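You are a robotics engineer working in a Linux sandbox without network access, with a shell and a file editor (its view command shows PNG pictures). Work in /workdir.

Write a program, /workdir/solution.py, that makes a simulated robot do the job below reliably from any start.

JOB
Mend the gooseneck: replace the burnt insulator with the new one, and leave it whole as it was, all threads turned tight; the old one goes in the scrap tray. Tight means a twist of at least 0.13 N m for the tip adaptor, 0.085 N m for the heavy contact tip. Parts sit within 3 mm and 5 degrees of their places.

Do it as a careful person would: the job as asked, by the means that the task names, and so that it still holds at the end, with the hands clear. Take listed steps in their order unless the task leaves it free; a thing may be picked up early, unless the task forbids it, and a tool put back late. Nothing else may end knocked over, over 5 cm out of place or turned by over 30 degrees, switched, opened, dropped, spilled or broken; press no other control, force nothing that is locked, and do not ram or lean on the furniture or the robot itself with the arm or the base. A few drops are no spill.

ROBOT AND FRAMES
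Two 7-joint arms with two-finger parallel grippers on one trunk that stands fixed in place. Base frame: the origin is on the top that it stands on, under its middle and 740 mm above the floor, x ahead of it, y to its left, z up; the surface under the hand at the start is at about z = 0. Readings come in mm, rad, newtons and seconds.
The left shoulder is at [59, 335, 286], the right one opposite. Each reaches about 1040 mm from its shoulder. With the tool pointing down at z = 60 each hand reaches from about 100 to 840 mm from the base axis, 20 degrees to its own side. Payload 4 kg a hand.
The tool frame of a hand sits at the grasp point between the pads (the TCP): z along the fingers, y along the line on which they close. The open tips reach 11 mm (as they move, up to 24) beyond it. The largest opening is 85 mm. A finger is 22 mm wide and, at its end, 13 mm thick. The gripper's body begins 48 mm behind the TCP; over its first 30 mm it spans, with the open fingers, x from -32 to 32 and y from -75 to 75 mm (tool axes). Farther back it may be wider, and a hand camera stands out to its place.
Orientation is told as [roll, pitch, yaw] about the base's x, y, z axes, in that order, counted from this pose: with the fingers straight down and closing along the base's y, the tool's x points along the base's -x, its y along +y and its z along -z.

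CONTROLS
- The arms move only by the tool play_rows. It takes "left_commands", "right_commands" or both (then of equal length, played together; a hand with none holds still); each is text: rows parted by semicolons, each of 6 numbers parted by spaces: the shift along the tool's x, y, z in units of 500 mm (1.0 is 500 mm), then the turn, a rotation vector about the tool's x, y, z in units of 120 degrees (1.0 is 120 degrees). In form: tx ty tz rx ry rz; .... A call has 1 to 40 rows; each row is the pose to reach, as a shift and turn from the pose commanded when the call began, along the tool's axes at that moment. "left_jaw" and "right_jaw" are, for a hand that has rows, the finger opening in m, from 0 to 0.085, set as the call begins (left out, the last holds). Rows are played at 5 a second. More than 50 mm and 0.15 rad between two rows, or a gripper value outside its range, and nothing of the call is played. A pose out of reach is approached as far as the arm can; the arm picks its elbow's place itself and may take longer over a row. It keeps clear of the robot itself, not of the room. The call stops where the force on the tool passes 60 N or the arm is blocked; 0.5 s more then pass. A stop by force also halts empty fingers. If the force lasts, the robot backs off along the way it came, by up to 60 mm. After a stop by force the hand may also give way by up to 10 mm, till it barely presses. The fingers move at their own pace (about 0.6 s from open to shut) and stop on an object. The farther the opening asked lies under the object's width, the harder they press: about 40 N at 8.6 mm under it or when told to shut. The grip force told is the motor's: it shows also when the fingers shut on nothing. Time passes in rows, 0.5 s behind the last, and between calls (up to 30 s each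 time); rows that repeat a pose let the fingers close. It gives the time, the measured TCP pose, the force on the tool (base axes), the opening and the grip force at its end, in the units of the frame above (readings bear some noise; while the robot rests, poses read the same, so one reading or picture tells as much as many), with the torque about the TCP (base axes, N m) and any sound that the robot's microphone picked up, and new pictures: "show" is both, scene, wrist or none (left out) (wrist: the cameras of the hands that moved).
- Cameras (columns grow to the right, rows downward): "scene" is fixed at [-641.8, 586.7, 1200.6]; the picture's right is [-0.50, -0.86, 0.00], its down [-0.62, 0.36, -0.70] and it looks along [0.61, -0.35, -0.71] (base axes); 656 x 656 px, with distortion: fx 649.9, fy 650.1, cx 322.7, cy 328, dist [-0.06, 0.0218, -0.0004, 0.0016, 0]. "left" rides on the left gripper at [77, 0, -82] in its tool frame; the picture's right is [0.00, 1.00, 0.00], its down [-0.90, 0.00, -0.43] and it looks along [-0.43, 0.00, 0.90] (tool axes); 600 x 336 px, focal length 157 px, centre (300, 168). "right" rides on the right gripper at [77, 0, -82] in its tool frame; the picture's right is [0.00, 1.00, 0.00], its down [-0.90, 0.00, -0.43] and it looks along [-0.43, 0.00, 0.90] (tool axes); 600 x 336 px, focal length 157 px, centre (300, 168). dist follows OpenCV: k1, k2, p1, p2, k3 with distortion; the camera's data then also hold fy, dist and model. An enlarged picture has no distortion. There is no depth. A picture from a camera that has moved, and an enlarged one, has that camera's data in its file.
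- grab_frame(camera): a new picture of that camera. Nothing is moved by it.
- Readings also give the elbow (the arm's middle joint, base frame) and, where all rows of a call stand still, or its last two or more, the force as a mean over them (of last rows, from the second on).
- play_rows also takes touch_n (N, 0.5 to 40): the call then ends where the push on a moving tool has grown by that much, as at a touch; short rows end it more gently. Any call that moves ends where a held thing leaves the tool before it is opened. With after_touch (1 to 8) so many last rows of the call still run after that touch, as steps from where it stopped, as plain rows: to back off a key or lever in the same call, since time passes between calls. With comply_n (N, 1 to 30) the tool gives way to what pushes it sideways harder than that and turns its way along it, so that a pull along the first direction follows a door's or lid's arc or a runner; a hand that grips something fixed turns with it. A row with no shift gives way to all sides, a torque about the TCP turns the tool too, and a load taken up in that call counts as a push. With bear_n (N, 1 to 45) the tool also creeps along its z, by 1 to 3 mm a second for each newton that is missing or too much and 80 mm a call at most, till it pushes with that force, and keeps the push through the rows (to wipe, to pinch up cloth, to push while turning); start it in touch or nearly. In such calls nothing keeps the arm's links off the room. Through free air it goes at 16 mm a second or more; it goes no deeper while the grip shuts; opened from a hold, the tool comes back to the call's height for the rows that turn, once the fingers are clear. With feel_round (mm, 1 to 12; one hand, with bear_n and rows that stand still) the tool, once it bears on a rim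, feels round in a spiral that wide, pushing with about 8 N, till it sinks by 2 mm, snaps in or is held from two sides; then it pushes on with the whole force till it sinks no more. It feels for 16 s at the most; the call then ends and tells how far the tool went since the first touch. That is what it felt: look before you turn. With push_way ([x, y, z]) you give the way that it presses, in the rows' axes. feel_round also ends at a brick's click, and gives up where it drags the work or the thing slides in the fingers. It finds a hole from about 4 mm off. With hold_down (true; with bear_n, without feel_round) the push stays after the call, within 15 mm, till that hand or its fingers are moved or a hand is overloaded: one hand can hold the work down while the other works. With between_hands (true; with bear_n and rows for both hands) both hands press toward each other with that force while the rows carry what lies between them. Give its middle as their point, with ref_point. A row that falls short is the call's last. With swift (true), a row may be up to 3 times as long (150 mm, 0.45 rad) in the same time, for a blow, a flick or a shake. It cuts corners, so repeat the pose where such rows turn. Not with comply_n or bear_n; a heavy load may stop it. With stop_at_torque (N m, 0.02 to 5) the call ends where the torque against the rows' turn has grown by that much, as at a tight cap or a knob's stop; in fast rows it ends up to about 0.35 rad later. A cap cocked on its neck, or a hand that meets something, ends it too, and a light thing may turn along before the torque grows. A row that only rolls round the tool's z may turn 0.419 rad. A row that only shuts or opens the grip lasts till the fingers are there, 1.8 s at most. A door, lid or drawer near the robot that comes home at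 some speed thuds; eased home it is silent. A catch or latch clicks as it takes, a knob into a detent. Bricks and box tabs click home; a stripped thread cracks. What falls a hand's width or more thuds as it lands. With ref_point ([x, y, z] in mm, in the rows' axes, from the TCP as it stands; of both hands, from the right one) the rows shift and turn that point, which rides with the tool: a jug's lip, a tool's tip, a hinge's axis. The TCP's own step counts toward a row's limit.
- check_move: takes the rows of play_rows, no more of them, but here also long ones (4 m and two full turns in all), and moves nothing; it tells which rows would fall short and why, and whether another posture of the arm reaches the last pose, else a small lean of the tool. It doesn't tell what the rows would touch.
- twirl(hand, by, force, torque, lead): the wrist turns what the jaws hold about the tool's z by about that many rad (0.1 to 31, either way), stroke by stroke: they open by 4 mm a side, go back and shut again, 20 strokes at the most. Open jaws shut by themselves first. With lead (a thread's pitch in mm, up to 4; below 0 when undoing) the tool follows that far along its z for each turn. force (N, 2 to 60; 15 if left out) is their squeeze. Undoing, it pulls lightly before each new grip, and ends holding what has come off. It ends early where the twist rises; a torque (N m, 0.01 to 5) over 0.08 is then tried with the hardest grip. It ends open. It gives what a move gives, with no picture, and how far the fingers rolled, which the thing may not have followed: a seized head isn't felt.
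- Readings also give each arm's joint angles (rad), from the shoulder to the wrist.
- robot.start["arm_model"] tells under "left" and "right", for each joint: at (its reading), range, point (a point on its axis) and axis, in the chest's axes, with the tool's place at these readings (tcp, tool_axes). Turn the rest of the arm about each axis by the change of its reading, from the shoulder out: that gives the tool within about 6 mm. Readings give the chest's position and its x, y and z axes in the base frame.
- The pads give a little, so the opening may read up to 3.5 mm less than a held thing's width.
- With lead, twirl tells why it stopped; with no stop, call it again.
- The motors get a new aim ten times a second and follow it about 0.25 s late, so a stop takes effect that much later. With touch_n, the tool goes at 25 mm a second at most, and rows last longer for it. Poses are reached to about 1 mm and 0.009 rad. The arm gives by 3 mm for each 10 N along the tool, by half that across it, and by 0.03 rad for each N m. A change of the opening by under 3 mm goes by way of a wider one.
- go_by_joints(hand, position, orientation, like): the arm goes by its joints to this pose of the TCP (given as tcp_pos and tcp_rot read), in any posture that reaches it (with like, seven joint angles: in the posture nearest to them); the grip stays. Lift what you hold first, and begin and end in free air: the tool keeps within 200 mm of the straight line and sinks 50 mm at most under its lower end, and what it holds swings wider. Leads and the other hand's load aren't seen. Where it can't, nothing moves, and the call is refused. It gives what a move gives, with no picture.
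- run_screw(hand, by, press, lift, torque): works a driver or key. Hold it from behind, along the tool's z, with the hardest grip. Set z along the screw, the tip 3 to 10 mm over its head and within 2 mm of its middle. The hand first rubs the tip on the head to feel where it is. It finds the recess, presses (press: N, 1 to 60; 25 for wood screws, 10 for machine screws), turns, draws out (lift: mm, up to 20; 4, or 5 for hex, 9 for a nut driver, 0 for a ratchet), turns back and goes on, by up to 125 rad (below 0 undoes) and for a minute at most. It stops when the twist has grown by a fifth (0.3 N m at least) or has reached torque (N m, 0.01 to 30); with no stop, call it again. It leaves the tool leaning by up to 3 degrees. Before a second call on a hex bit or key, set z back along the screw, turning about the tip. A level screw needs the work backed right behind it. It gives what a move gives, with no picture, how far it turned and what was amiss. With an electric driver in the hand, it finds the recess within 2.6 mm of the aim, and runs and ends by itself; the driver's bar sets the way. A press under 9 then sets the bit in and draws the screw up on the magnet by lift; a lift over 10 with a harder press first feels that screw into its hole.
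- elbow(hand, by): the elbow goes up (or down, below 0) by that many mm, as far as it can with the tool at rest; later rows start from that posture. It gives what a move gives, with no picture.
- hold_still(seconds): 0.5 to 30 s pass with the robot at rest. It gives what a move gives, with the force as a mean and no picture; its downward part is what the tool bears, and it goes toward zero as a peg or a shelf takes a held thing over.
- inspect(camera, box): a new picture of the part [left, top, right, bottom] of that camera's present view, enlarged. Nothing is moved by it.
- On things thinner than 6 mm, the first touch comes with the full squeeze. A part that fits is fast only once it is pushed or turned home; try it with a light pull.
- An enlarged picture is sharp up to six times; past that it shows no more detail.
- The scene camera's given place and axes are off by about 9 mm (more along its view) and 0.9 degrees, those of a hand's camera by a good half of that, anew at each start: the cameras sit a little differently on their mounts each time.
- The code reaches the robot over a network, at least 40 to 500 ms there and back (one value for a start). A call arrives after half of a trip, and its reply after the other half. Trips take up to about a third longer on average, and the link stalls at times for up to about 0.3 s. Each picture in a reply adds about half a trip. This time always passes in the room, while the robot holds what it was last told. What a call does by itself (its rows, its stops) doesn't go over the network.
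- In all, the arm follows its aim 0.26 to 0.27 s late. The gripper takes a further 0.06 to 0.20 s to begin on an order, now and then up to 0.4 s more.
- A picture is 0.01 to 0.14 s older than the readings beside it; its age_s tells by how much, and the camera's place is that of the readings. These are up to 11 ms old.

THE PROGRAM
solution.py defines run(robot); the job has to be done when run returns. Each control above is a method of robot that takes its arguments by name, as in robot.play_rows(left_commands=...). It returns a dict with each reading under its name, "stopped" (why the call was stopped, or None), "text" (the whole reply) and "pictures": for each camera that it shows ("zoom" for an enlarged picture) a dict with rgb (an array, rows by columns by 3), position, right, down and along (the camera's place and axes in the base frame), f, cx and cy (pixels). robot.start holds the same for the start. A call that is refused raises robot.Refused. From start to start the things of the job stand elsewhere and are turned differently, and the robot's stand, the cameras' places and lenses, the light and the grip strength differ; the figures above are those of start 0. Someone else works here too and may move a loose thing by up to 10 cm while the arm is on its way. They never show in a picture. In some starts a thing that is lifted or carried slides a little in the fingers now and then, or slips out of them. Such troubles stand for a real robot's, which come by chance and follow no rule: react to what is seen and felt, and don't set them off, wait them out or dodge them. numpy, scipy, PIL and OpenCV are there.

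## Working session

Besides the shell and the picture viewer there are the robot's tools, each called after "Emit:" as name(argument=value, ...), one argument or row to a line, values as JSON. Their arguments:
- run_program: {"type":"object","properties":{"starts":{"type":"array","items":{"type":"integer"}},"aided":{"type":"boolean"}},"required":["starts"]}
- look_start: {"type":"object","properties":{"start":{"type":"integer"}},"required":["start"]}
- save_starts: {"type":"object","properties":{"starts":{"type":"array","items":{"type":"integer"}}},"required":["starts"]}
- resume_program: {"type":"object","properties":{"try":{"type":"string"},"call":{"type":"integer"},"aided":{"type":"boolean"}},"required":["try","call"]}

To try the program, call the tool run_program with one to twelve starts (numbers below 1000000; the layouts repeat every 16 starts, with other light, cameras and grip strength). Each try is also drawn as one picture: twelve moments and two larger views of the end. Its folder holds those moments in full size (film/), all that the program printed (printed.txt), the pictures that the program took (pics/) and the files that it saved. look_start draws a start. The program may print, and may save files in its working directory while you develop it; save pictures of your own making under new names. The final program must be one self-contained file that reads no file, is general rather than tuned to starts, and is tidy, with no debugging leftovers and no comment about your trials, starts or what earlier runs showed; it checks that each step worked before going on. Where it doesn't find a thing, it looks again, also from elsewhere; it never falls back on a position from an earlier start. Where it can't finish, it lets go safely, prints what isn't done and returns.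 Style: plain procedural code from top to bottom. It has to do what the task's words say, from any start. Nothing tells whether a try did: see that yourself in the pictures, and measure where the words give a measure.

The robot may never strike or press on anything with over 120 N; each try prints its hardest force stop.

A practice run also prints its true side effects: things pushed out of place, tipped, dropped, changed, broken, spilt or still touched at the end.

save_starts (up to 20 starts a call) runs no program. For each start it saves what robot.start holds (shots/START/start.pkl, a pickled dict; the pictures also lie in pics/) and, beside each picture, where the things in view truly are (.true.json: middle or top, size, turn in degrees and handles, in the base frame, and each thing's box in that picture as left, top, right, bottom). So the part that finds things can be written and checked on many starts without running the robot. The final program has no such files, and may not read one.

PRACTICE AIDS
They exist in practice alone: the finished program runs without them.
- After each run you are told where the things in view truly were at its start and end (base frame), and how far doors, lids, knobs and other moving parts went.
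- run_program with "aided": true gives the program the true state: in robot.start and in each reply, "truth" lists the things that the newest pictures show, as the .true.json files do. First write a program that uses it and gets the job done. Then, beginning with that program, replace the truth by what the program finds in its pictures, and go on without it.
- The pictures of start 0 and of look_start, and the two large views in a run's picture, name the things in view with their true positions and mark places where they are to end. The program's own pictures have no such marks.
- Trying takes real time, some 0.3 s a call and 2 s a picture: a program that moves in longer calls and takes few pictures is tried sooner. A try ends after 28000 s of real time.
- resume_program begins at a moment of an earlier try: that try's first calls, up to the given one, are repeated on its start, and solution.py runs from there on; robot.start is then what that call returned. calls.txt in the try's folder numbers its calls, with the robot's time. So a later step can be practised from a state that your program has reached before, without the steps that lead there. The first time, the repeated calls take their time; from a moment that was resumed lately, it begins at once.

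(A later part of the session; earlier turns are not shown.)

View /workdir/pics/scenes_a.png

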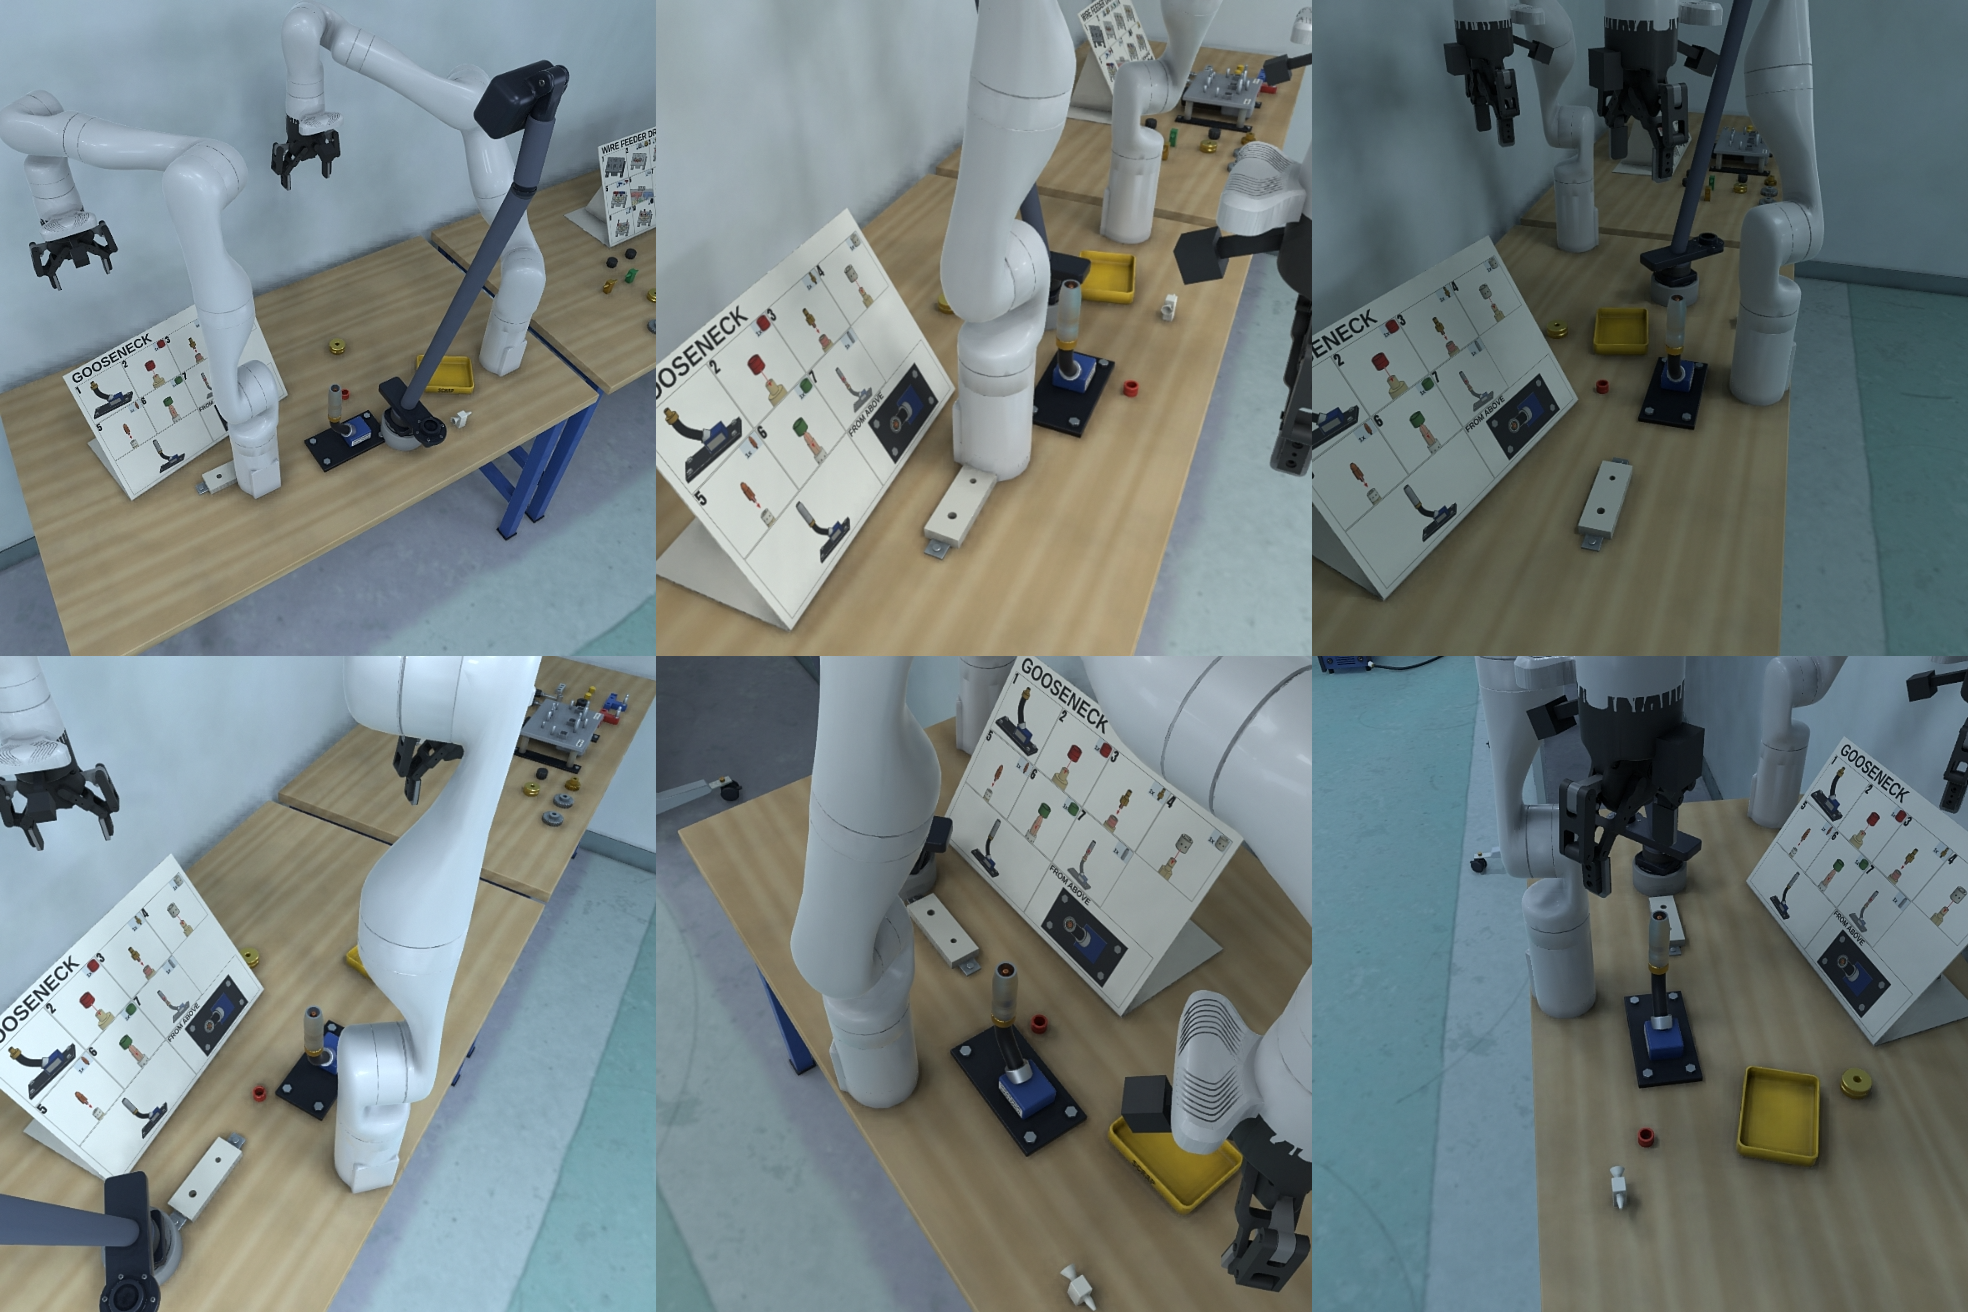

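```bash
cd /workdir; cat > dev/cam.py <<'E'
import numpy as np, cv2, pickle, json
def ray(p,u,v):
    x=np.array([[[u,v]]],float)
    if 'dist' in p:
        K=np.array([[p['f'],0,p['cx']],[0,p.get('fy',p['f']),p['cy']],[0,0,1]])
        a,b=cv2.undistortPoints(x,K,p['dist'])[0,0]
    else: a,b=(u-p['cx'])/p['f'],(v-p['cy'])/p['f']
    return p['right']*a+p['down']*b+p['along']
def onz(p,u,v,z=0):
    d=ray(p,u,v); return p['position']+d*(z-p['position'][2])/d[2]
G={0:(42,155,-90),15:(92,105,-90),1:(108,-205,90),6:(108,-205,90),8:(108,-205,90),2:(158,-155,90),9:(158,-155,90),12:(158,-155,90),3:(210,292,-135),10:(210,292,-135)}
for s in (4,5,7,11,13,14): G[s]=(203,-285,-45)
def bench(s,P):
    x,y,a=G[s%16]; a=np.radians(a); d=np.array(P[:2])-[x,y]
    return np.array([d@[np.cos(a),np.sin(a)],d@[-np.sin(a),np.cos(a)]]).round()
def start(s): return pickle.load(open(f'/workdir/shots/{s}/start.pkl','rb'))
E
python3 - <<'E'
import sys; sys.path.insert(0,'dev')
from cam import *
p=start(0)['pictures']['scene']
for uv in [(0,395),(430,236),(597,388),(130,655)]: print(uv,bench(0,onz(p,*uv)))
for s in range(16):
    st=start(s); th={}
    for c in ['scene','left','right']:
        for t in json.load(open(f'shots/{s}/pics/000_{c}.true.json'))['things']: th[t['name']]=t
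    f=lambda n:(bench(s,th[n].get('centre',th[n].get('top'))) if n in th else None)
    print(s,'mast',bench(s,(0,0)),'Lb',bench(s,(60,330)),'Rb',bench(s,(60,-330)),'L',bench(s,st['left_tcp_pos']),'R',bench(s,st['right_tcp_pos']),'Le',bench(s,st['left_elbow']),'Re',bench(s,st['right_elbow']),'ins',f('insulator'),'tray',f('scrap'),'leaf',f('leaflet'))
E
```

```text
(0, 395) [-616.  530.]
(430, 236) [638. 507.]
(597, 388) [ 628. -170.]
(130, 655) [-536. -189.]
0 mast [155. -42.] Lb [-175.   18.] Rb [485.  18.] L [-361.  318.] R [126. 333.] Le [-184.   58.] Re [349. 136.] ins [ 97. 111.] tray [334.  40.] leaf [-243.  230.]
1 mast [205. 108.] Lb [535.  48.] Rb [-125.   48.] L [ 132. -261.] R [-354. -261.] Le [391. -80.] Re [-158.  -20.] ins [ 70. -82.] tray [340.  36.] leaf None
2 mast [155. 158.] Lb [485.  98.] Rb [-175.   98.] L [ 148. -218.] R [-354. -217.] Le [384. -33.] Re [-181.   48.] ins [ -22. -100.] tray None leaf None
3 mast [355.  58.] Lb [  79. -133.] Rb [546. 334.] L [-104.   37.] R [ 57. 287.] Le [188. -61.] Re [362. 328.] ins [ 13. 120.] tray [180. 128.] leaf [-202.  300.]
4 mast [-345.   58.] Lb [-536.  334.] Rb [ -69. -133.] L [-17. 381.] R [259. -43.] Le [-331.  376.] Re [ -43. -121.] ins [-64.  64.] tray [308.  30.] leaf [-100.  264.]
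5 mast [-345.   58.] Lb [-536.  334.] Rb [ -69. -133.] L [  1. 360.] R [276. -29.] Le [-304.  343.] Re [ -27. -105.] ins [ 16. 130.] tray [301. 145.] leaf [-97. 334.]
6 mast [205. 108.] Lb [535.  48.] Rb [-125.   48.] L [ 152. -264.] R [-197. -258.] Le [382. -82.] Re [-129.   47.] ins [21. 80.] tray [348.  22.] leaf None
7 mast [-345.   58.] Lb [-536.  334.] Rb [ -69. -133.] L [ 31. 323.] R [281.  16.] Le [-279.  342.] Re [-23. -69.] ins [-45.  78.] tray [208.  99.] leaf [-164.  310.]
8 mast [205. 108.] Lb [535.  48.] Rb [-125.   48.] L [ 168. -266.] R [-243. -199.] Le [388. -73.] Re [-109.   78.] ins [99. 91.] tray [334.   2.] leaf None
9 mast [155. 158.] Lb [485.  98.] Rb [-175.   98.] L [ 152. -302.] R [-323. -247.] Le [379. -78.] Re [-153.   13.] ins [34. 94.] tray [332.  62.] leaf None
10 mast [355.  58.] Lb [  79. -133.] Rb [546. 334.] L [-179.  -42.] R [ 43. 268.] Le [ 119. -128.] Re [353. 306.] ins [221. -33.] tray [223. 127.] leaf [-199.  289.]
11 mast [-345.   58.] Lb [-536.  334.] Rb [ -69. -133.] L [-35. 271.] R [274. -61.] Le [-341.  313.] Re [ -34. -113.] ins [-68. -25.] tray [249.  79.] leaf [-165.  315.]
12 mast [155. 158.] Lb [485.  98.] Rb [-175.   98.] L [ 123. -301.] R [-112. -107.] Le [335. -71.] Re [-297.  132.] ins [  75. -150.] tray [327. 107.] leaf None
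13 mast [-345.   58.] Lb [-536.  334.] Rb [ -69. -133.] L [-45. 285.] R [341. -48.] Le [-356.  331.] Re [ 31. -86.] ins [-19.  73.] tray [209. 104.] leaf [-187.  255.]
14 mast [-345.   58.] Lb [-536.  334.] Rb [ -69. -133.] L [ -2. 365.] R [186. -57.] Le [-312.  400.] Re [-117. -136.] ins [202. -47.] tray [195. 130.] leaf [-131.  354.]
15 mast [105. -92.] Lb [-225.  -32.] Rb [435. -32.] L [-202.  250.] R [ 96. 368.] Le [-398.   16.] Re [306. 132.] ins [ 56. 103.] tray [234.   8.] leaf [-309.  198.]
```

```bash
cd /workdir; grep -h -m3 "would fall short" runs/014_start*/printed.txt | cut -c1-600; cat runs/014_start1/calls.txt | head -20 | cut -c1-200; tail -30 solution.py
```

```text
1 4.4 s play_rows
2 4.6 s grab_frame
3 6.1 s play_rows
4 6.3 s grab_frame
5 9.6 s play_rows
6 9.8 s check_move
7 10.0 s check_move
8 10.3 s check_move
9 10.5 s check_move
10 10.7 s check_move
11 11.0 s check_move
12 11.2 s check_move
13 11.4 s check_move
14 11.6 s check_move
15 11.8 s check_move
16 12.1 s check_move
17 12.3 s check_move
18 12.5 s check_move
19 12.7 s check_move
20 12.9 s check_move
    s=1 if A=='left' else -1
    go(A,[320,20*s,380],np.pi,hold=1)
    snap(A,'s1')
    go(A,[320,-30*s,380],hold=1)
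    snap(A,'s2')
    d=N[:2]-BASE[B]; a=np.arctan2(d[1],d[0])
    b=az(B,W.aim[B][0]); 
    want=a-s*1.45
    if (b-want)*s>0:
        r=np.linalg.norm(W.aim[B][0][:2]-BASE[B])
        for x in np.linspace(b,want,3)[1:]:
            go(B,np.r_[BASE[B]+330*np.array([np.cos(x),np.sin(x)]),430],rho_of(B) )
    go(A,[N[0],N[1],300],np.pi+s*1.6)
    # which yaws are free at depth
    for z in (300,245,197,151):
        out=''
        for rho in np.radians(np.arange(20,350,20)):
            a0=np.r_[W.aim[A][0],rho_of(A)]
            mid=np.r_[N[:2]+0.25*(BASE[A]-N[:2])+[80,0],300]
            rows=line(A,a0,np.r_[mid,a0[3]],200,1)+line(A,np.r_[mid,a0[3]],np.r_[mid,rho],200,1)+line(A,np.r_[mid,rho],np.r_[N[:2],z,rho],400,1)
            if z in (197,151) or rho in np.radians([60,140,220,300]):
                t=call('check_move',**{A+'_commands':txt(A,rows)})['text']
                out+='x' if 'short' in t else '.'
            else: out+=' '
        print('free',z,out)
    for k,(z,dr) in enumerate([(290,1.6),(290,2.5),(250,0.7),(240,1.7)]):
        go(A,[N[0],N[1],z],np.pi+s*dr,hold=1)
        if k<3: snap(A,'n%d'%k)
        zoom(A,'z%d'%k,N)
    dump()
```

```bash
cd /workdir; cat > dev/base3.py <<'E'
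import numpy as np, cv2, pickle, time, re
from types import SimpleNamespace
from scipy.spatial.transform import Rotation
np.set_printoptions(precision=2, suppress=True, linewidth=200)
FLIP = np.diag([-1.0, 1.0, -1.0])
HANDS = ('left', 'right')
S = SimpleNamespace(robot=None, read={}, aim={}, base={}, sense={}, pics=[], log=None)
TAU = 2 * np.pi
def log(*a):
    if S.log is None: S.log = open('log.txt', 'w')
    print('%.1f' % S.read['time_s'], *a, file=S.log, flush=True)
def call(name, **args):
    reply = getattr(S.robot, name)(**args)
    S.read.update({k: v for k, v in reply.items() if k != 'pictures'})
    return reply
def notes(r):
    return [l[:250] for l in r['text'].split('\n') if not l.startswith(('time', 'left_', 'right_', 'chest')) and 'allow' not in l]
def frame(pose):
    return Rotation.from_euler('ZY', pose[3:5]).as_matrix() @ FLIP
def tool(h):
    return np.array(S.read[h + '_tcp_pos'], float), Rotation.from_euler('xyz', S.read[h + '_tcp_rot']).as_matrix() @ FLIP
def bearing(h, p):
    d = np.asarray(p)[:2] - S.base[h]
    return np.arctan2(d[1], d[0])
def wound(h, pose):
    pose = np.array(pose, float)
    pose[3] = bearing(h, pose) + (pose[3] - bearing(h, pose)) % TAU
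    return pose
def measured(h):
    p, R = tool(h)
    yaw = np.arctan2(-R[0, 1], R[1, 1])
    z = Rotation.from_euler('z', -yaw).apply(R[:, 2])
    return wound(h, [*p, yaw, np.arctan2(-z[0], -z[2])])
def subdivide(start, way, step):
    rows = []
    for end in way:
        d = np.asarray(end, float) - start
        shift = np.linalg.norm(d[:3])
        rolls = shift < 0.01 and abs(d[4]) < 1e-6
        n = int(np.ceil(max(shift / step, np.hypot(d[3], d[4]) / (0.4 if rolls else 0.14), 1e-9)))
        rows += [start + d * (i + 1) / n for i in range(n)]
        start = start + d
    return rows
def text(h, rows):
    p, R = S.aim[h][:3], frame(S.aim[h])
    return '; '.join(' '.join('%.6f' % v for v in np.r_[R.T @ (q[:3] - p) / 500, Rotation.from_matrix(R.T @ frame(q)).as_rotvec() / np.radians(120)]) for q in rows)
def play(h, way, step=45., jaw=None, tag='', **kw):
    rows = subdivide(S.aim[h], way, step)
    if jaw is not None: kw[h + '_jaw'] = jaw / 1000
    for i in range(0, len(rows), 40):
        part = rows[i:i + 40]
        r = call('play_rows', **{h + '_commands': text(h, part)}, **kw)
        m = measured(h)
        bad = r['stopped'] or 'out of reach' in r['text'] or 'bear_n' in kw
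        e = m - part[-1]
        w = Rotation.from_matrix(tool(h)[1] @ frame(part[-1]).T).as_rotvec() * 1000
        log(tag, m[:3], 'err', e[:3], w.round(), 'F', r[h + '_force'], 'M', r[h + '_moment'], 'w', r[h + '_grip_width'], notes(r))
        S.aim[h] = part[-1].copy()
        if bad:
            S.aim[h][:3] = m[:3]
            if np.linalg.norm(w) > 15: S.aim[h] = m
            break
    return r
def check(h, way):
    rows = []; a = S.aim[h]
    for b in way:
        n = int(max(1, np.ceil(abs(b[3] - a[3]) / 1.5)))
        rows += [a + (b - a) * (i + 1) / n for i in range(n)]; a = b
    return call('check_move', **{h + '_commands': text(h, rows)})['text']
def begin(robot):
    S.robot = robot
    S.read.update({k: v for k, v in robot.start.items() if k != 'pictures'})
    for h in HANDS:
        S.base[h] = np.array([60., 330. if h == 'left' else -330.])
        S.sense[h] = -1 if h == 'left' else 1
        S.aim[h] = measured(h); S.aim[h][4] = 0
def P(h, p, rho, pitch=0):
    return np.array([p[0], p[1], p[2], bearing(h, p) + rho, pitch], float)
def at(h, **k):
    a = S.aim[h].copy()
    for n, v in k.items():
        if n[0] == 'd': a['x y z yaw pitch'.split().index(n[1:])] += v
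        else: a['x y z yaw pitch'.split().index(n)] = v
    return a
def snap(h, tag, box=None):
    if box is None: p = call('grab_frame', camera=h)['pictures'][h]
    else: p = call('inspect', camera=h, box=[int(b) for b in box])['pictures']['zoom']
    p = dict(p); p.update(tag=tag, hand=h, truth=S.read.get('truth'), read={k: v for k, v in S.read.items() if k not in ('truth', 'text', 'arm_model')})
    S.pics.append(p)
    return p
def pix(h, X):
    p, Q = tool(h)
    d = Q.T @ (np.array(X, float) - p) - [77, 0, -82]
    z = d @ [-0.43, 0, 0.9028]
    return 300 + 157.1 * d[1] / z, 168 + 157.1 * (d @ [-0.9028, 0, -0.43]) / z
def zoom(h, tag, X, half=50):
    u, v = pix(h, X); hv = round(half * 0.56)
    u = np.clip(u, half, 600 - half); v = np.clip(v, hv, 336 - hv)
    return snap(h, tag, [round(u - half), round(v - hv), round(u - half) + 2 * half, round(v - hv) + 2 * hv])
def truth(name):
    for t in S.read.get('truth', []):
        if t['name'] == name: return t
def T(*names):
    log('   T', '; '.join('%s %s %s %s' % (t['name'], t['centre'], t['yaw'], t['tilt']) for t in S.read.get('truth', []) if any(n in t['name'] for n in names or ('tip', 'diff', 'guard', 'nozzle', 'insul'))))
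def dump():
    pickle.dump(S.pics, open('pics.pkl', 'wb'))
def park(h, N):
    a = bearing(h, N) - S.sense[h] * np.pi / 2
    p = np.r_[S.base[h] + 230 * np.array([np.cos(a), np.sin(a)]), 450]
    r = call('go_by_joints', hand=h, position=list(p), orientation=[0, 0, float((a + TAU) % TAU - np.pi)], like=[S.sense[h] * a, -0.2, 0, 1.57, 0, 1.76, 0])
    log('park', notes(r), r[h + '_joint angles'], r[h + '_tcp_pos'])
    S.aim[h] = P(h, p, np.pi)
E
cat > mk3.sh <<'E'
#!/bin/sh
cat /workdir/dev/base3.py - > /workdir/solution.py
E
chmod +x mk3.sh; ./mk3.sh <<'E'
def run(robot):
    begin(robot)
    N = np.array(truth('push-on nozzle')['centre'])
    for h in HANDS:
        rho = S.aim[h][3] - bearing(h, S.aim[h])
        for r in ([5.24, 3.14, 1.05] if rho > np.pi else [1.05, 3.14, 5.24]):
            play(h, [P(h, S.aim[h], r)] * 2)
            snap(h, 'survey')
    A, B = HANDS if N[1] < 0 else HANDS[::-1]
    park(B, N)
    s = -S.sense[A]
    rho = np.pi + s * 1.6
    mid = np.r_[N[:2] + 0.25 * (S.base[A] - N[:2]) + [80, 0], 330]
    play(A, [P(A, S.aim[A], rho), P(A, mid, rho), P(A, [N[0], N[1], 290], rho)], jaw=40)
    log(S.read[A + '_joint angles'])
    snap(A, 'n0'); zoom(A, 'z0', N + [0, 0, 38])
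    for z in (290, 245, 197, 151):
        for d in (1, -1):
            rhos = np.arange(rho, 6.2 if d > 0 else 0.1, d * 0.1745)
            t = check(A, [P(A, [N[0], N[1], z], r) for r in rhos])
            log('window', z, np.degrees(rhos[[0, -1]]), t[:400])
    for k, (z, dr, dx) in enumerate([(290, 2.4, 0), (250, 0.8, 0), (245, 1.6, 0), (245, 2.4, 0)]):
        play(A, [P(A, [N[0], N[1], z], np.pi + s * dr)] * 2)
        if k < 2: snap(A, 'n%d' % (k + 1))
        zoom(A, 'z%d' % (k + 1), N + [0, 0, 38])
    dump()
E
```

```text
(no output)
```

Emit:
run_program(
  starts=[0,1,3,13],
  aided=true,
)

```text
start 0: the program ran to its end; ended at 35 s after 34 calls; force stops 0; side effects: none; picture: runs/015_start0/film.png
truly, at the start (base frame, mm): insulator middle [153.0, 58.0, 8.0], turned -95.0 degrees; push-on nozzle middle [42.0, 155.0, 165.0], turned -90.0 degrees; scrap top [82.0, -179.0, 4.0], turned -124.0 degrees; leaflet middle [272.0, 398.0, 133.0], turned -78.0 degrees
truly, at the end (base frame, mm): insulator middle [153.0, 58.0, 8.0], turned -95.0 degrees; spatter guard middle [42.0, 155.0, 178.0], turned -90.0 degrees; heavy contact tip middle [42.0, 155.0, 182.0], turned -90.0 degrees; push-on nozzle middle [42.0, 155.0, 165.0], turned -90.0 degrees; scrap top [82.0, -179.0, 4.0], turned -124.0 degrees; inlet guide middle [-48.0, -125.0, 20.0], turned -92.0 degrees; leaflet middle [272.0, 398.0, 133.0], turned -78.0 degrees; scrap tray middle [82.0, -179.0, 13.0], turned -124.0 degrees

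start 1: the program ran to its end; ended at 39 s after 34 calls; force stops 0; side effects: none; picture: runs/015_start1/film.png
truly, at the start (base frame, mm): insulator middle [190.0, -135.0, 8.0], turned 34.0 degrees; push-on nozzle middle [108.0, -205.0, 165.0], turned 90.0 degrees; scrap top [72.0, 135.0, 4.0], turned 103.0 degrees; inlet guide middle [198.0, 75.0, 20.0], turned 88.0 degrees
truly, at the end (base frame, mm): insulator middle [190.0, -135.0, 8.0], turned 34.0 degrees; spatter guard middle [108.0, -205.0, 178.0], turned 90.0 degrees; heavy contact tip middle [108.0, -205.0, 182.0], turned 90.0 degrees; push-on nozzle middle [108.0, -205.0, 165.0], turned 90.0 degrees; scrap top [72.0, 135.0, 4.0], turned 103.0 degrees; inlet guide middle [198.0, 75.0, 20.0], turned 88.0 degrees; leaflet middle [-134.0, -446.0, 133.0], turned 91.0 degrees; grooved drive roll middle [-142.0, -45.0, 10.0], turned 84.0 degrees; scrap tray middle [72.0, 135.0, 13.0], turned 103.0 degrees

start 3: the program ran to its end; ended at 48 s after 34 calls; force stops 0; side effects: none; picture: runs/015_start3/film.png
truly, at the start (base frame, mm): insulator middle [286.0, 198.0, 8.0], turned 152.0 degrees; heavy contact tip middle [210.0, 292.0, 182.0], turned -135.0 degrees; push-on nozzle middle [210.0, 292.0, 165.0], turned -135.0 degrees; scrap top [173.0, 74.0, 4.0], turned -122.0 degrees; grooved drive roll middle [274.0, 2.0, 10.0], turned -141.0 degrees; leaflet middle [565.0, 223.0, 133.0], turned -150.0 degrees
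truly, at the end (base frame, mm): insulator middle [286.0, 198.0, 8.0], turned 152.0 degrees; spatter guard middle [210.0, 292.0, 178.0], turned -135.0 degrees; heavy contact tip middle [210.0, 292.0, 182.0], turned -135.0 degrees; push-on nozzle middle [210.0, 292.0, 165.0], turned -135.0 degrees; scrap top [173.0, 74.0, 4.0], turned -122.0 degrees; scrap tray middle [173.0, 74.0, 13.0], turned -122.0 degrees; inlet guide middle [-52.0, 158.0, 20.0], turned -137.0 degrees; grooved drive roll middle [274.0, 2.0, 10.0], turned -141.0 degrees; leaflet middle [565.0, 223.0, 133.0], turned -150.0 degrees

start 13: the program ran to its end; ended at 37 s after 34 calls; force stops 0; side effects: none; picture: runs/015_start13/film.png
truly, at the start (base frame, mm): insulator middle [241.0, -220.0, 8.0], turned 135.0 degrees; heavy contact tip middle [203.0, -285.0, 182.0], turned -45.0 degrees; push-on nozzle middle [203.0, -285.0, 165.0], turned -45.0 degrees; scrap top [424.0, -359.0, 4.0], turned -40.0 degrees; leaflet middle [251.0, 27.0, 133.0], turned -42.0 degrees; inlet guide middle [337.0, -547.0, 20.0], turned -47.0 degrees; grooved drive roll middle [493.0, -221.0, 10.0], turned -51.0 degrees; scrap tray middle [424.0, -359.0, 13.0], turned -40.0 degrees
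truly, at the end (base frame, mm): insulator middle [241.0, -220.0, 8.0], turned 135.0 degrees; spatter guard middle [203.0, -285.0, 178.0], turned -45.0 degrees; heavy contact tip middle [203.0, -285.0, 182.0], turned -45.0 degrees; push-on nozzle middle [203.0, -285.0, 165.0], turned -45.0 degrees; scrap top [424.0, -359.0, 4.0], turned -40.0 degrees; scrap tray middle [424.0, -359.0, 13.0], turned -40.0 degrees; leaflet middle [251.0, 27.0, 133.0], turned -42.0 degrees; inlet guide middle [337.0, -547.0, 20.0], turned -47.0 degrees; grooved drive roll middle [493.0, -221.0, 10.0], turned -51.0 degrees
```

```bash
cd /workdir; cut -c1-420 runs/015_start1/log.txt | grep -v "^[0-9.]*  \[" ; for s in 0 3 13; do echo == $s; cut -c1-330 runs/015_start$s/log.txt | grep -E "park|window|reach|stopp"; done
```

```text
22.2 park [] [-0.358, -0.19, 0.012, 1.567, 0.002, 1.761, 0.002] [274.6, -412.8, 450.0]
25.3 [1.857, 0.635, 0.75, 1.15, -0.414, 1.508, -1.302]
25.3 window 290 [271.67 351.66] every row is in reach
25.3 window 290 [271.67  11.72] left hand would fall short: row 20, 21, 22, 23, 24, 25, 26 (row 20: the arm would meet the robot's body; short by 0.0 mm and 1.03 rad; another posture of the arm reaches the last pose)
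25.3 window 245 [271.67 351.66] every row is in reach
25.3 window 245 [271.67  11.72] left hand would fall short: row 11, 12, 13, 14, 15, 16, 17, 18, 19, 20, 21, 22, 23, 24, 25, 26 (row 11: the arm would meet the other arm; short by 0.0 mm and 0.122 rad; another posture of the arm reaches the last pose)
25.3 window 197 [271.67 351.66] every row is in reach
25.3 window 197 [271.67  11.72] left hand would fall short: row 9, 10, 11, 12, 13, 14, 15, 16, 17, 18, 19, 20, 21, 22, 23, 24, 25, 26 (row 9: the arm would meet the other arm; short by 0.0 mm and 0.14 rad; another posture of the arm reaches the last pose)
25.3 window 151 [271.67 351.66] every row is in reach
25.3 window 151 [271.67  11.72] left hand would fall short: row 7, 8, 9, 10, 11, 12, 13, 14, 15, 16, 17, 18, 19, 20, 21, 22, 23, 24, 25, 26 (row 7: the arm would meet the other arm; short by 0.0 mm and 0.087 rad; another posture of the arm reaches the last pose)
== 0
20.0 park [] [0.059, -0.188, -0.028, 1.564, -0.003, 1.763, 0.017] [289.0, 306.6, 450.4]
24.0 window 290 [ 88.33 348.28] right hand would fall short: row 20, 21, 22, 23, 24, 25 (row 20: the arm would meet the robot's body; short by 0.0 mm and 0.96 rad; another posture of the arm reaches the last pose)
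24.0 window 290 [88.33  8.34] every row is in reach
24.0 window 245 [ 88.33 348.28] right hand would fall short: row 20, 21, 22, 23, 24, 25 (row 20: the arm would meet the robot's body; short by 0.0 mm and 0.977 rad; another posture of the arm reaches the last pose)
24.0 window 245 [88.33  8.34] every row is in reach
24.0 window 197 [ 88.33 348.28] right hand would fall short: row 20, 21, 22, 23, 24, 25 (row 20: the arm would meet the robot's body; short by 0.0 mm and 0.995 rad; another posture of the arm reaches the last pose)
24.0 window 197 [88.33  8.34] every row is in reach
24.0 window 151 [ 88.33 348.28] right hand would fall short: row 20, 21, 22, 23, 24, 25, 26 (row 20: the arm would meet the robot's body; short by 1.0 mm and 1.03 rad; another posture of the arm reaches the last pose)
24.0 window 151 [88.33  8.34] every row is in reach
== 3
27.3 park [] [-1.309, -0.188, 0.014, 1.566, 0.002, 1.765, 0.0] [116.9, 552.9, 450.1]
30.3 window 290 [ 88.33 348.28] right hand would fall short: row 20, 21, 22, 23, 24, 25, 26, 27 (row 20: joint 6, 7 at its end (1 is at the shoulder); short by 2.0 mm and 1.169 rad; another posture of the arm reaches the last pose)
30.3 window 290 [88.33  8.34] every row is in reach
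30.3 window 245 [ 88.33 348.28] right hand would fall short: row 20, 21, 22, 23, 24, 25, 26 (row 20: joint 6, 7 at its end (1 is at the shoulder); short by 1.0 mm and 1.065 rad; another posture of the arm reaches the last pose)
30.3 window 245 [88.33  8.34] every row is in reach
30.3 window 197 [ 88.33 348.28] right hand would fall short: row 18, 19, 20, 21, 22, 23, 24, 25 (row 18: the arm would meet the other arm; short by 0.0 mm and 0.227 rad; another posture of the arm reaches the last pose)
30.3 window 197 [88.33  8.34] every row is in reach
30.3 window 151 [ 88.33 348.28] right hand would fall short: row 18, 19, 20, 21, 22, 23, 24, 25 (row 18: the arm would meet the other arm; short by 0.0 mm and 0.157 rad; another posture of the arm reaches the last pose)
30.3 window 151 [88.33  8.34] every row is in reach
== 13
21.3 park [] [-1.269, -0.188, 0.003, 1.567, 0.0, 1.763, 0.007] [128.8, -549.4, 449.8]
24.0 window 290 [271.67 351.66] every row is in reach
24.0 window 290 [271.67  11.72] left hand would fall short: row 20, 21, 22, 23, 24, 25, 26 (row 20: joint 6, 7 at its end (1 is at the shoulder); short by 1.0 mm and 1.117 rad; another posture of the arm reaches the last pose)
24.0 window 245 [271.67 351.66] every row is in reach
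24.0 window 245 [271.67  11.72] left hand would fall short: row 20, 21, 22, 23, 24, 25, 26 (row 20: joint 6, 7 at its end (1 is at the shoulder); short by 1.0 mm and 1.03 rad; another posture of the arm reaches the last pose)
24.0 window 197 [271.67 351.66] every row is in reach
24.0 window 197 [271.67  11.72] left hand would fall short: row 17, 18, 19, 20, 21, 22, 23, 24, 25 (row 17: the arm would meet the other arm; short by 1.0 mm and 0.157 rad; another posture of the arm reaches the last pose)
24.0 window 151 [271.67 351.66] every row is in reach
24.0 window 151 [271.67  11.72] left hand would fall short: row 16, 17, 18, 19, 20, 21, 22, 23, 24, 25 (row 16: the arm would meet the other arm; short by 0.0 mm and 0.209 rad; another posture of the arm reaches the last pose)
```

```bash
cd /workdir; python3 - <<'E'
s=open('dev/base3.py').read()
old=s[s.index("def text(h, rows):"):s.index("def play(")]
new='''def text(h, rows):
    p, R = S.aim[h][:3], frame(S.aim[h])
    lines, last = [], np.zeros(3)
    for q in rows:
        turn = Rotation.from_matrix(R.T @ frame(q)).as_rotvec()
        if np.linalg.norm(turn - last) > np.pi:
            turn -= TAU * turn / np.linalg.norm(turn)
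        last = turn
        lines.append(' '.join('%.6f' % v for v in np.r_[R.T @ (q[:3] - p) / 500, turn / np.radians(120)]))
    return '; '.join(lines)
'''
open('dev/base3.py','w').write(s.replace(old,new))
E
cat > dev/mech.py <<'E'
def see(h, *names):
    snap(h, 'see'); T(*names)
def over(h, xy, z, rho=None, top=None, jaw=None, tag='over'):
    a = S.aim[h]
    if rho is None: rho = a[3] - bearing(h, a)
    g = P(h, [xy[0], xy[1], z], rho)
    top = max(z, a[2]) if top is None else top
    way = [at(h, z=top), np.r_[g[:2], top, g[3:]], g]
    return play(h, way + [g], step=40, jaw=jaw, tag=tag)
def settle(h, xy):
    for k in range(3):
        e = np.array(xy[:2]) - tool(h)[0][:2]
        if np.linalg.norm(e) < 0.35: break
        play(h, [at(h, dx=e[0], dy=e[1])] * 2, tag='settle')
def jaw(h, w):
    return play(h, [at(h)], jaw=w, tag='jaw')
def window(h, N, z):
    rho = S.aim[h][3] - bearing(h, N)
    ends = []
    for d, lim in ((-1, 0.3), (1, 5.98)):
        rhos = np.arange(rho, lim, d * 0.15)
        t = check(h, [P(h, [N[0], N[1], z], r) for r in rhos])
        m = re.search(r'row (\d+)', t)
        ends.append(rhos[int(m.group(1)) - 3] if m else rhos[-1])
    log('window', z, np.degrees(ends))
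    return np.array(ends) + bearing(h, N)
def run(robot):
    begin(robot)
    N = np.array(truth('push-on nozzle')['centre']); hexyaw = np.radians(truth('push-on nozzle')['yaw'])
    I = np.array(truth('insulator')['centre'])
    A, B = HANDS if N[1] < 0 else HANDS[::-1]
    park(B, N)
    rho = 4.9
    spots = [s for s in [(250, -60), (250, -260), (255, -160), (250, 30)] if np.linalg.norm(I[:2] - s) > 85]
    play(A, [P(A, S.aim[A], rho), P(A, [N[0], N[1], 320], rho)], jaw=50)
    over(A, N, 245); settle(A, N)
    lo, hi = window(A, N, 166)
    # nozzle
    play(A, [at(A, z=190)], step=15, tag='down'); jaw(A, 0)
    off_n = N[:2] - tool(A)[0][:2]; yaw_n = S.aim[A][3]
    play(A, [at(A, z=205)], step=4, tag='pull'); play(A, [at(A, z=285)], step=15, tag='lift')
    over(A, spots[0], 75); see(A, 'nozzle')
    play(A, [at(A, z=60)], step=2, touch_n=3, tag='set'); jaw(A, 50)
    over(A, N, 230, rho, top=240, jaw=40); see(A); settle(A, N)
    # guard
    play(A, [at(A, z=197)], step=10, tag='down'); jaw(A, 0)
    play(A, [at(A, z=245)], step=8, tag='lift')
    over(A, spots[1], 36); see(A, 'guard')
    play(A, [at(A, z=22)], step=2, touch_n=3, tag='set'); jaw(A, 40)
    play(A, [at(A, dz=30)]); see(A, 'guard'); G = np.array(truth('spatter guard')['centre'])
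    over(A, N, 230, rho, top=240); settle(A, N)
    # break loose
    def aligned(y, ref, up): 
        k = (y - ref) / (np.pi / 3)
        return ref + (np.ceil(k) if up else np.floor(k)) * np.pi / 3
    y = aligned(lo + 0.1, hexyaw + np.pi / 6 - 0.15, True)
    play(A, [at(A, yaw=y)]); play(A, [at(A, z=166)], step=10); settle(A, N); jaw(A, 0)
    for k in range(4): play(A, [at(A, dyaw=np.radians(7.5))], tag='break')
    hexyaw += np.radians(30)
    jaw(A, 32); play(A, [at(A, z=202)], step=15); see(A, 'tip', 'diff')
    total = np.radians(30)
    while total < TAU * 3.6:
        y = aligned(lo, hexyaw, True)
        play(A, [at(A), at(A, yaw=y)], jaw=26, tag='back')
        turn = min(np.floor((hi - y) / (np.pi / 3)) * np.pi / 3, np.pi)
        r = play(A, [at(A), at(A, dyaw=turn)], jaw=0, tag='undo')
        total += turn
    log('total', total / TAU)
    play(A, [at(A, dz=3)], step=2, tag='pulltest'); see(A)
    play(A, [at(A, z=255)], step=6, tag='lift')
    tip = np.array(truth('heavy contact tip')['centre']); 
    over(A, G, 90, rho); see(A); settle(A, G)
    play(A, [at(A, z=66)], step=2, touch_n=3, tag='stand'); jaw(A, 30)
    hex_rho = S.aim[A][3]
    play(A, [at(A, dz=45)], step=15); see(A); zoom(A, 'stand', [G[0], G[1], 60], 70)
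    # burnt
    over(A, N, 185, rho, top=200, jaw=40); settle(A, N); zoom(A, 'burnt', [N[0], N[1], 138])
    play(A, [at(A, z=151)], step=10, tag='down'); jaw(A, 0)
    play(A, [at(A, z=185)], step=6, tag='lift'); see(A, 'insul')
    over(A, [230, 120], 36); play(A, [at(A, z=22)], step=2, touch_n=3, tag='set'); jaw(A, 40)
    # new
    over(A, I, 70, rho, top=230); see(A, 'insul'); I = np.array(truth('insulator')['centre']); over(A, I, 60); settle(A, I); zoom(A, 'new', I)
    play(A, [at(A, z=27)], step=10, tag='down'); jaw(A, 0); zoom(A, 'newheld', I)
    over(A, N, 175, rho, top=190); settle(A, N); see(A, 'insul'); zoom(A, 'newover', [N[0], N[1], 150])
    play(A, [at(A, z=148)], step=2, touch_n=4, tag='insert'); jaw(A, 40); see(A, 'insul')
    # assembly
    play(A, [at(A, z=190)], step=20, jaw=30)
    over(A, G, 120); see(A); G = np.array(truth('heavy contact tip')['centre']); settle(A, G)
    play(A, [at(A, z=71)], step=10); jaw(A, 0)
    play(A, [at(A, dz=25)], step=8); over(A, N, 216, top=225); settle(A, N); see(A); zoom(A, 'stubover', [N[0], N[1], 150])
    play(A, [at(A, z=195)], step=2, touch_n=4, tag='insert'); see(A)
    hexyaw = S.aim[A][3]
    total = 0
    while total < TAU * 5:
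        y = aligned(hi, hexyaw, False)
        play(A, [at(A), at(A, yaw=y)], jaw=26, tag='back')
        turn = min(np.floor((y - lo) / (np.pi / 3)) * np.pi / 3, np.pi)
        jaw(A, 0)
        r = play(A, [at(A, dyaw=-turn * k / 12, dz=-0.7 * k / 12) for k in range(1, 13)], stop_at_torque=0.1, tag='do')
        total += turn
        if r['stopped']: break
        S.aim[A][2] += 0.0
    log('total', total / TAU); see(A, 'tip', 'diff')
    for k in range(15):
        if -S.read[A + '_moment'][2] > 0.25 or S.read[A + '_moment'][2] > 0.25: break
        play(A, [at(A, dyaw=-0.1)], tag='tighten')
    jaw(A, 40); play(A, [at(A, z=245)], step=15); see(A)
    # guard
    over(A, G, 70, rho); see(A, 'guard'); G = np.array(truth('spatter guard')['centre']); settle(A, G)
    play(A, [at(A, z=26)], step=10); jaw(A, 0)
    over(A, N, 235, top=245); settle(A, N); see(A, 'guard')
    play(A, [at(A, z=193)], step=2, touch_n=4, tag='insert'); jaw(A, 40); play(A, [at(A, z=245)], step=15, jaw=50); see(A, 'guard')
    # nozzle
    over(A, spots[0], 125); see(A, 'nozzle'); Z = np.array(truth('push-on nozzle')['centre']); over(A, Z, 125); settle(A, Z)
    play(A, [at(A, z=65)], step=10); jaw(A, 0)
    over(A, N, 275, top=285); settle(A, N); see(A, 'nozzle')
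    play(A, [at(A, z=186)], step=3, touch_n=4, tag='insert'); see(A, 'nozzle')
    for k in range(6):
        play(A, [at(A, dz=-1.5)], tag='push')
        if S.read[A + '_force'][2] > 20: break
    see(A, 'nozzle')
    play(A, [at(A, dz=3)]); jaw(A, 50); play(A, [at(A, z=280)], step=20); see(A)
    dump()
E
./mk3.sh < dev/mech.py
```

```text
(no output)
```

Emit:
run_program(
  starts=[2],
  aided=true,
)

```text
start 2: the program ran to its end; ended at 331 s after 189 calls; force stops 1, the hardest at 60 N; side effects: none; picture: runs/016_start2/film.png
truly, at the start (base frame, mm): insulator middle [258.0, -177.0, 8.0], turned -85.0 degrees; push-on nozzle middle [158.0, -155.0, 165.0], turned 90.0 degrees
truly, at the end (base frame, mm): insulator middle [158.0, -155.0, 133.0], turned -95.0 degrees; gas diffuser middle [158.0, -155.0, 162.0], turned 127.0 degrees; tip adaptor middle [158.0, -155.0, 150.0], turned 127.0 degrees; heavy contact tip middle [158.0, -155.0, 182.0], turned 101.0 degrees; push-on nozzle middle [158.0, -155.0, 165.0], turned 90.0 degrees; burnt insulator middle [231.0, 125.0, 8.0], turned 125.0 degrees; scrap top [47.0, 164.0, 4.0], turned 75.0 degrees; inlet guide middle [250.0, 124.0, 20.0], turned 88.0 degrees; leaflet middle [-170.0, -283.0, 133.0], turned 75.0 degrees; grooved drive roll middle [-92.0, 5.0, 10.0], turned 84.0 degrees; scrap tray middle [47.0, 164.0, 13.0], turned 75.0 degrees
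```

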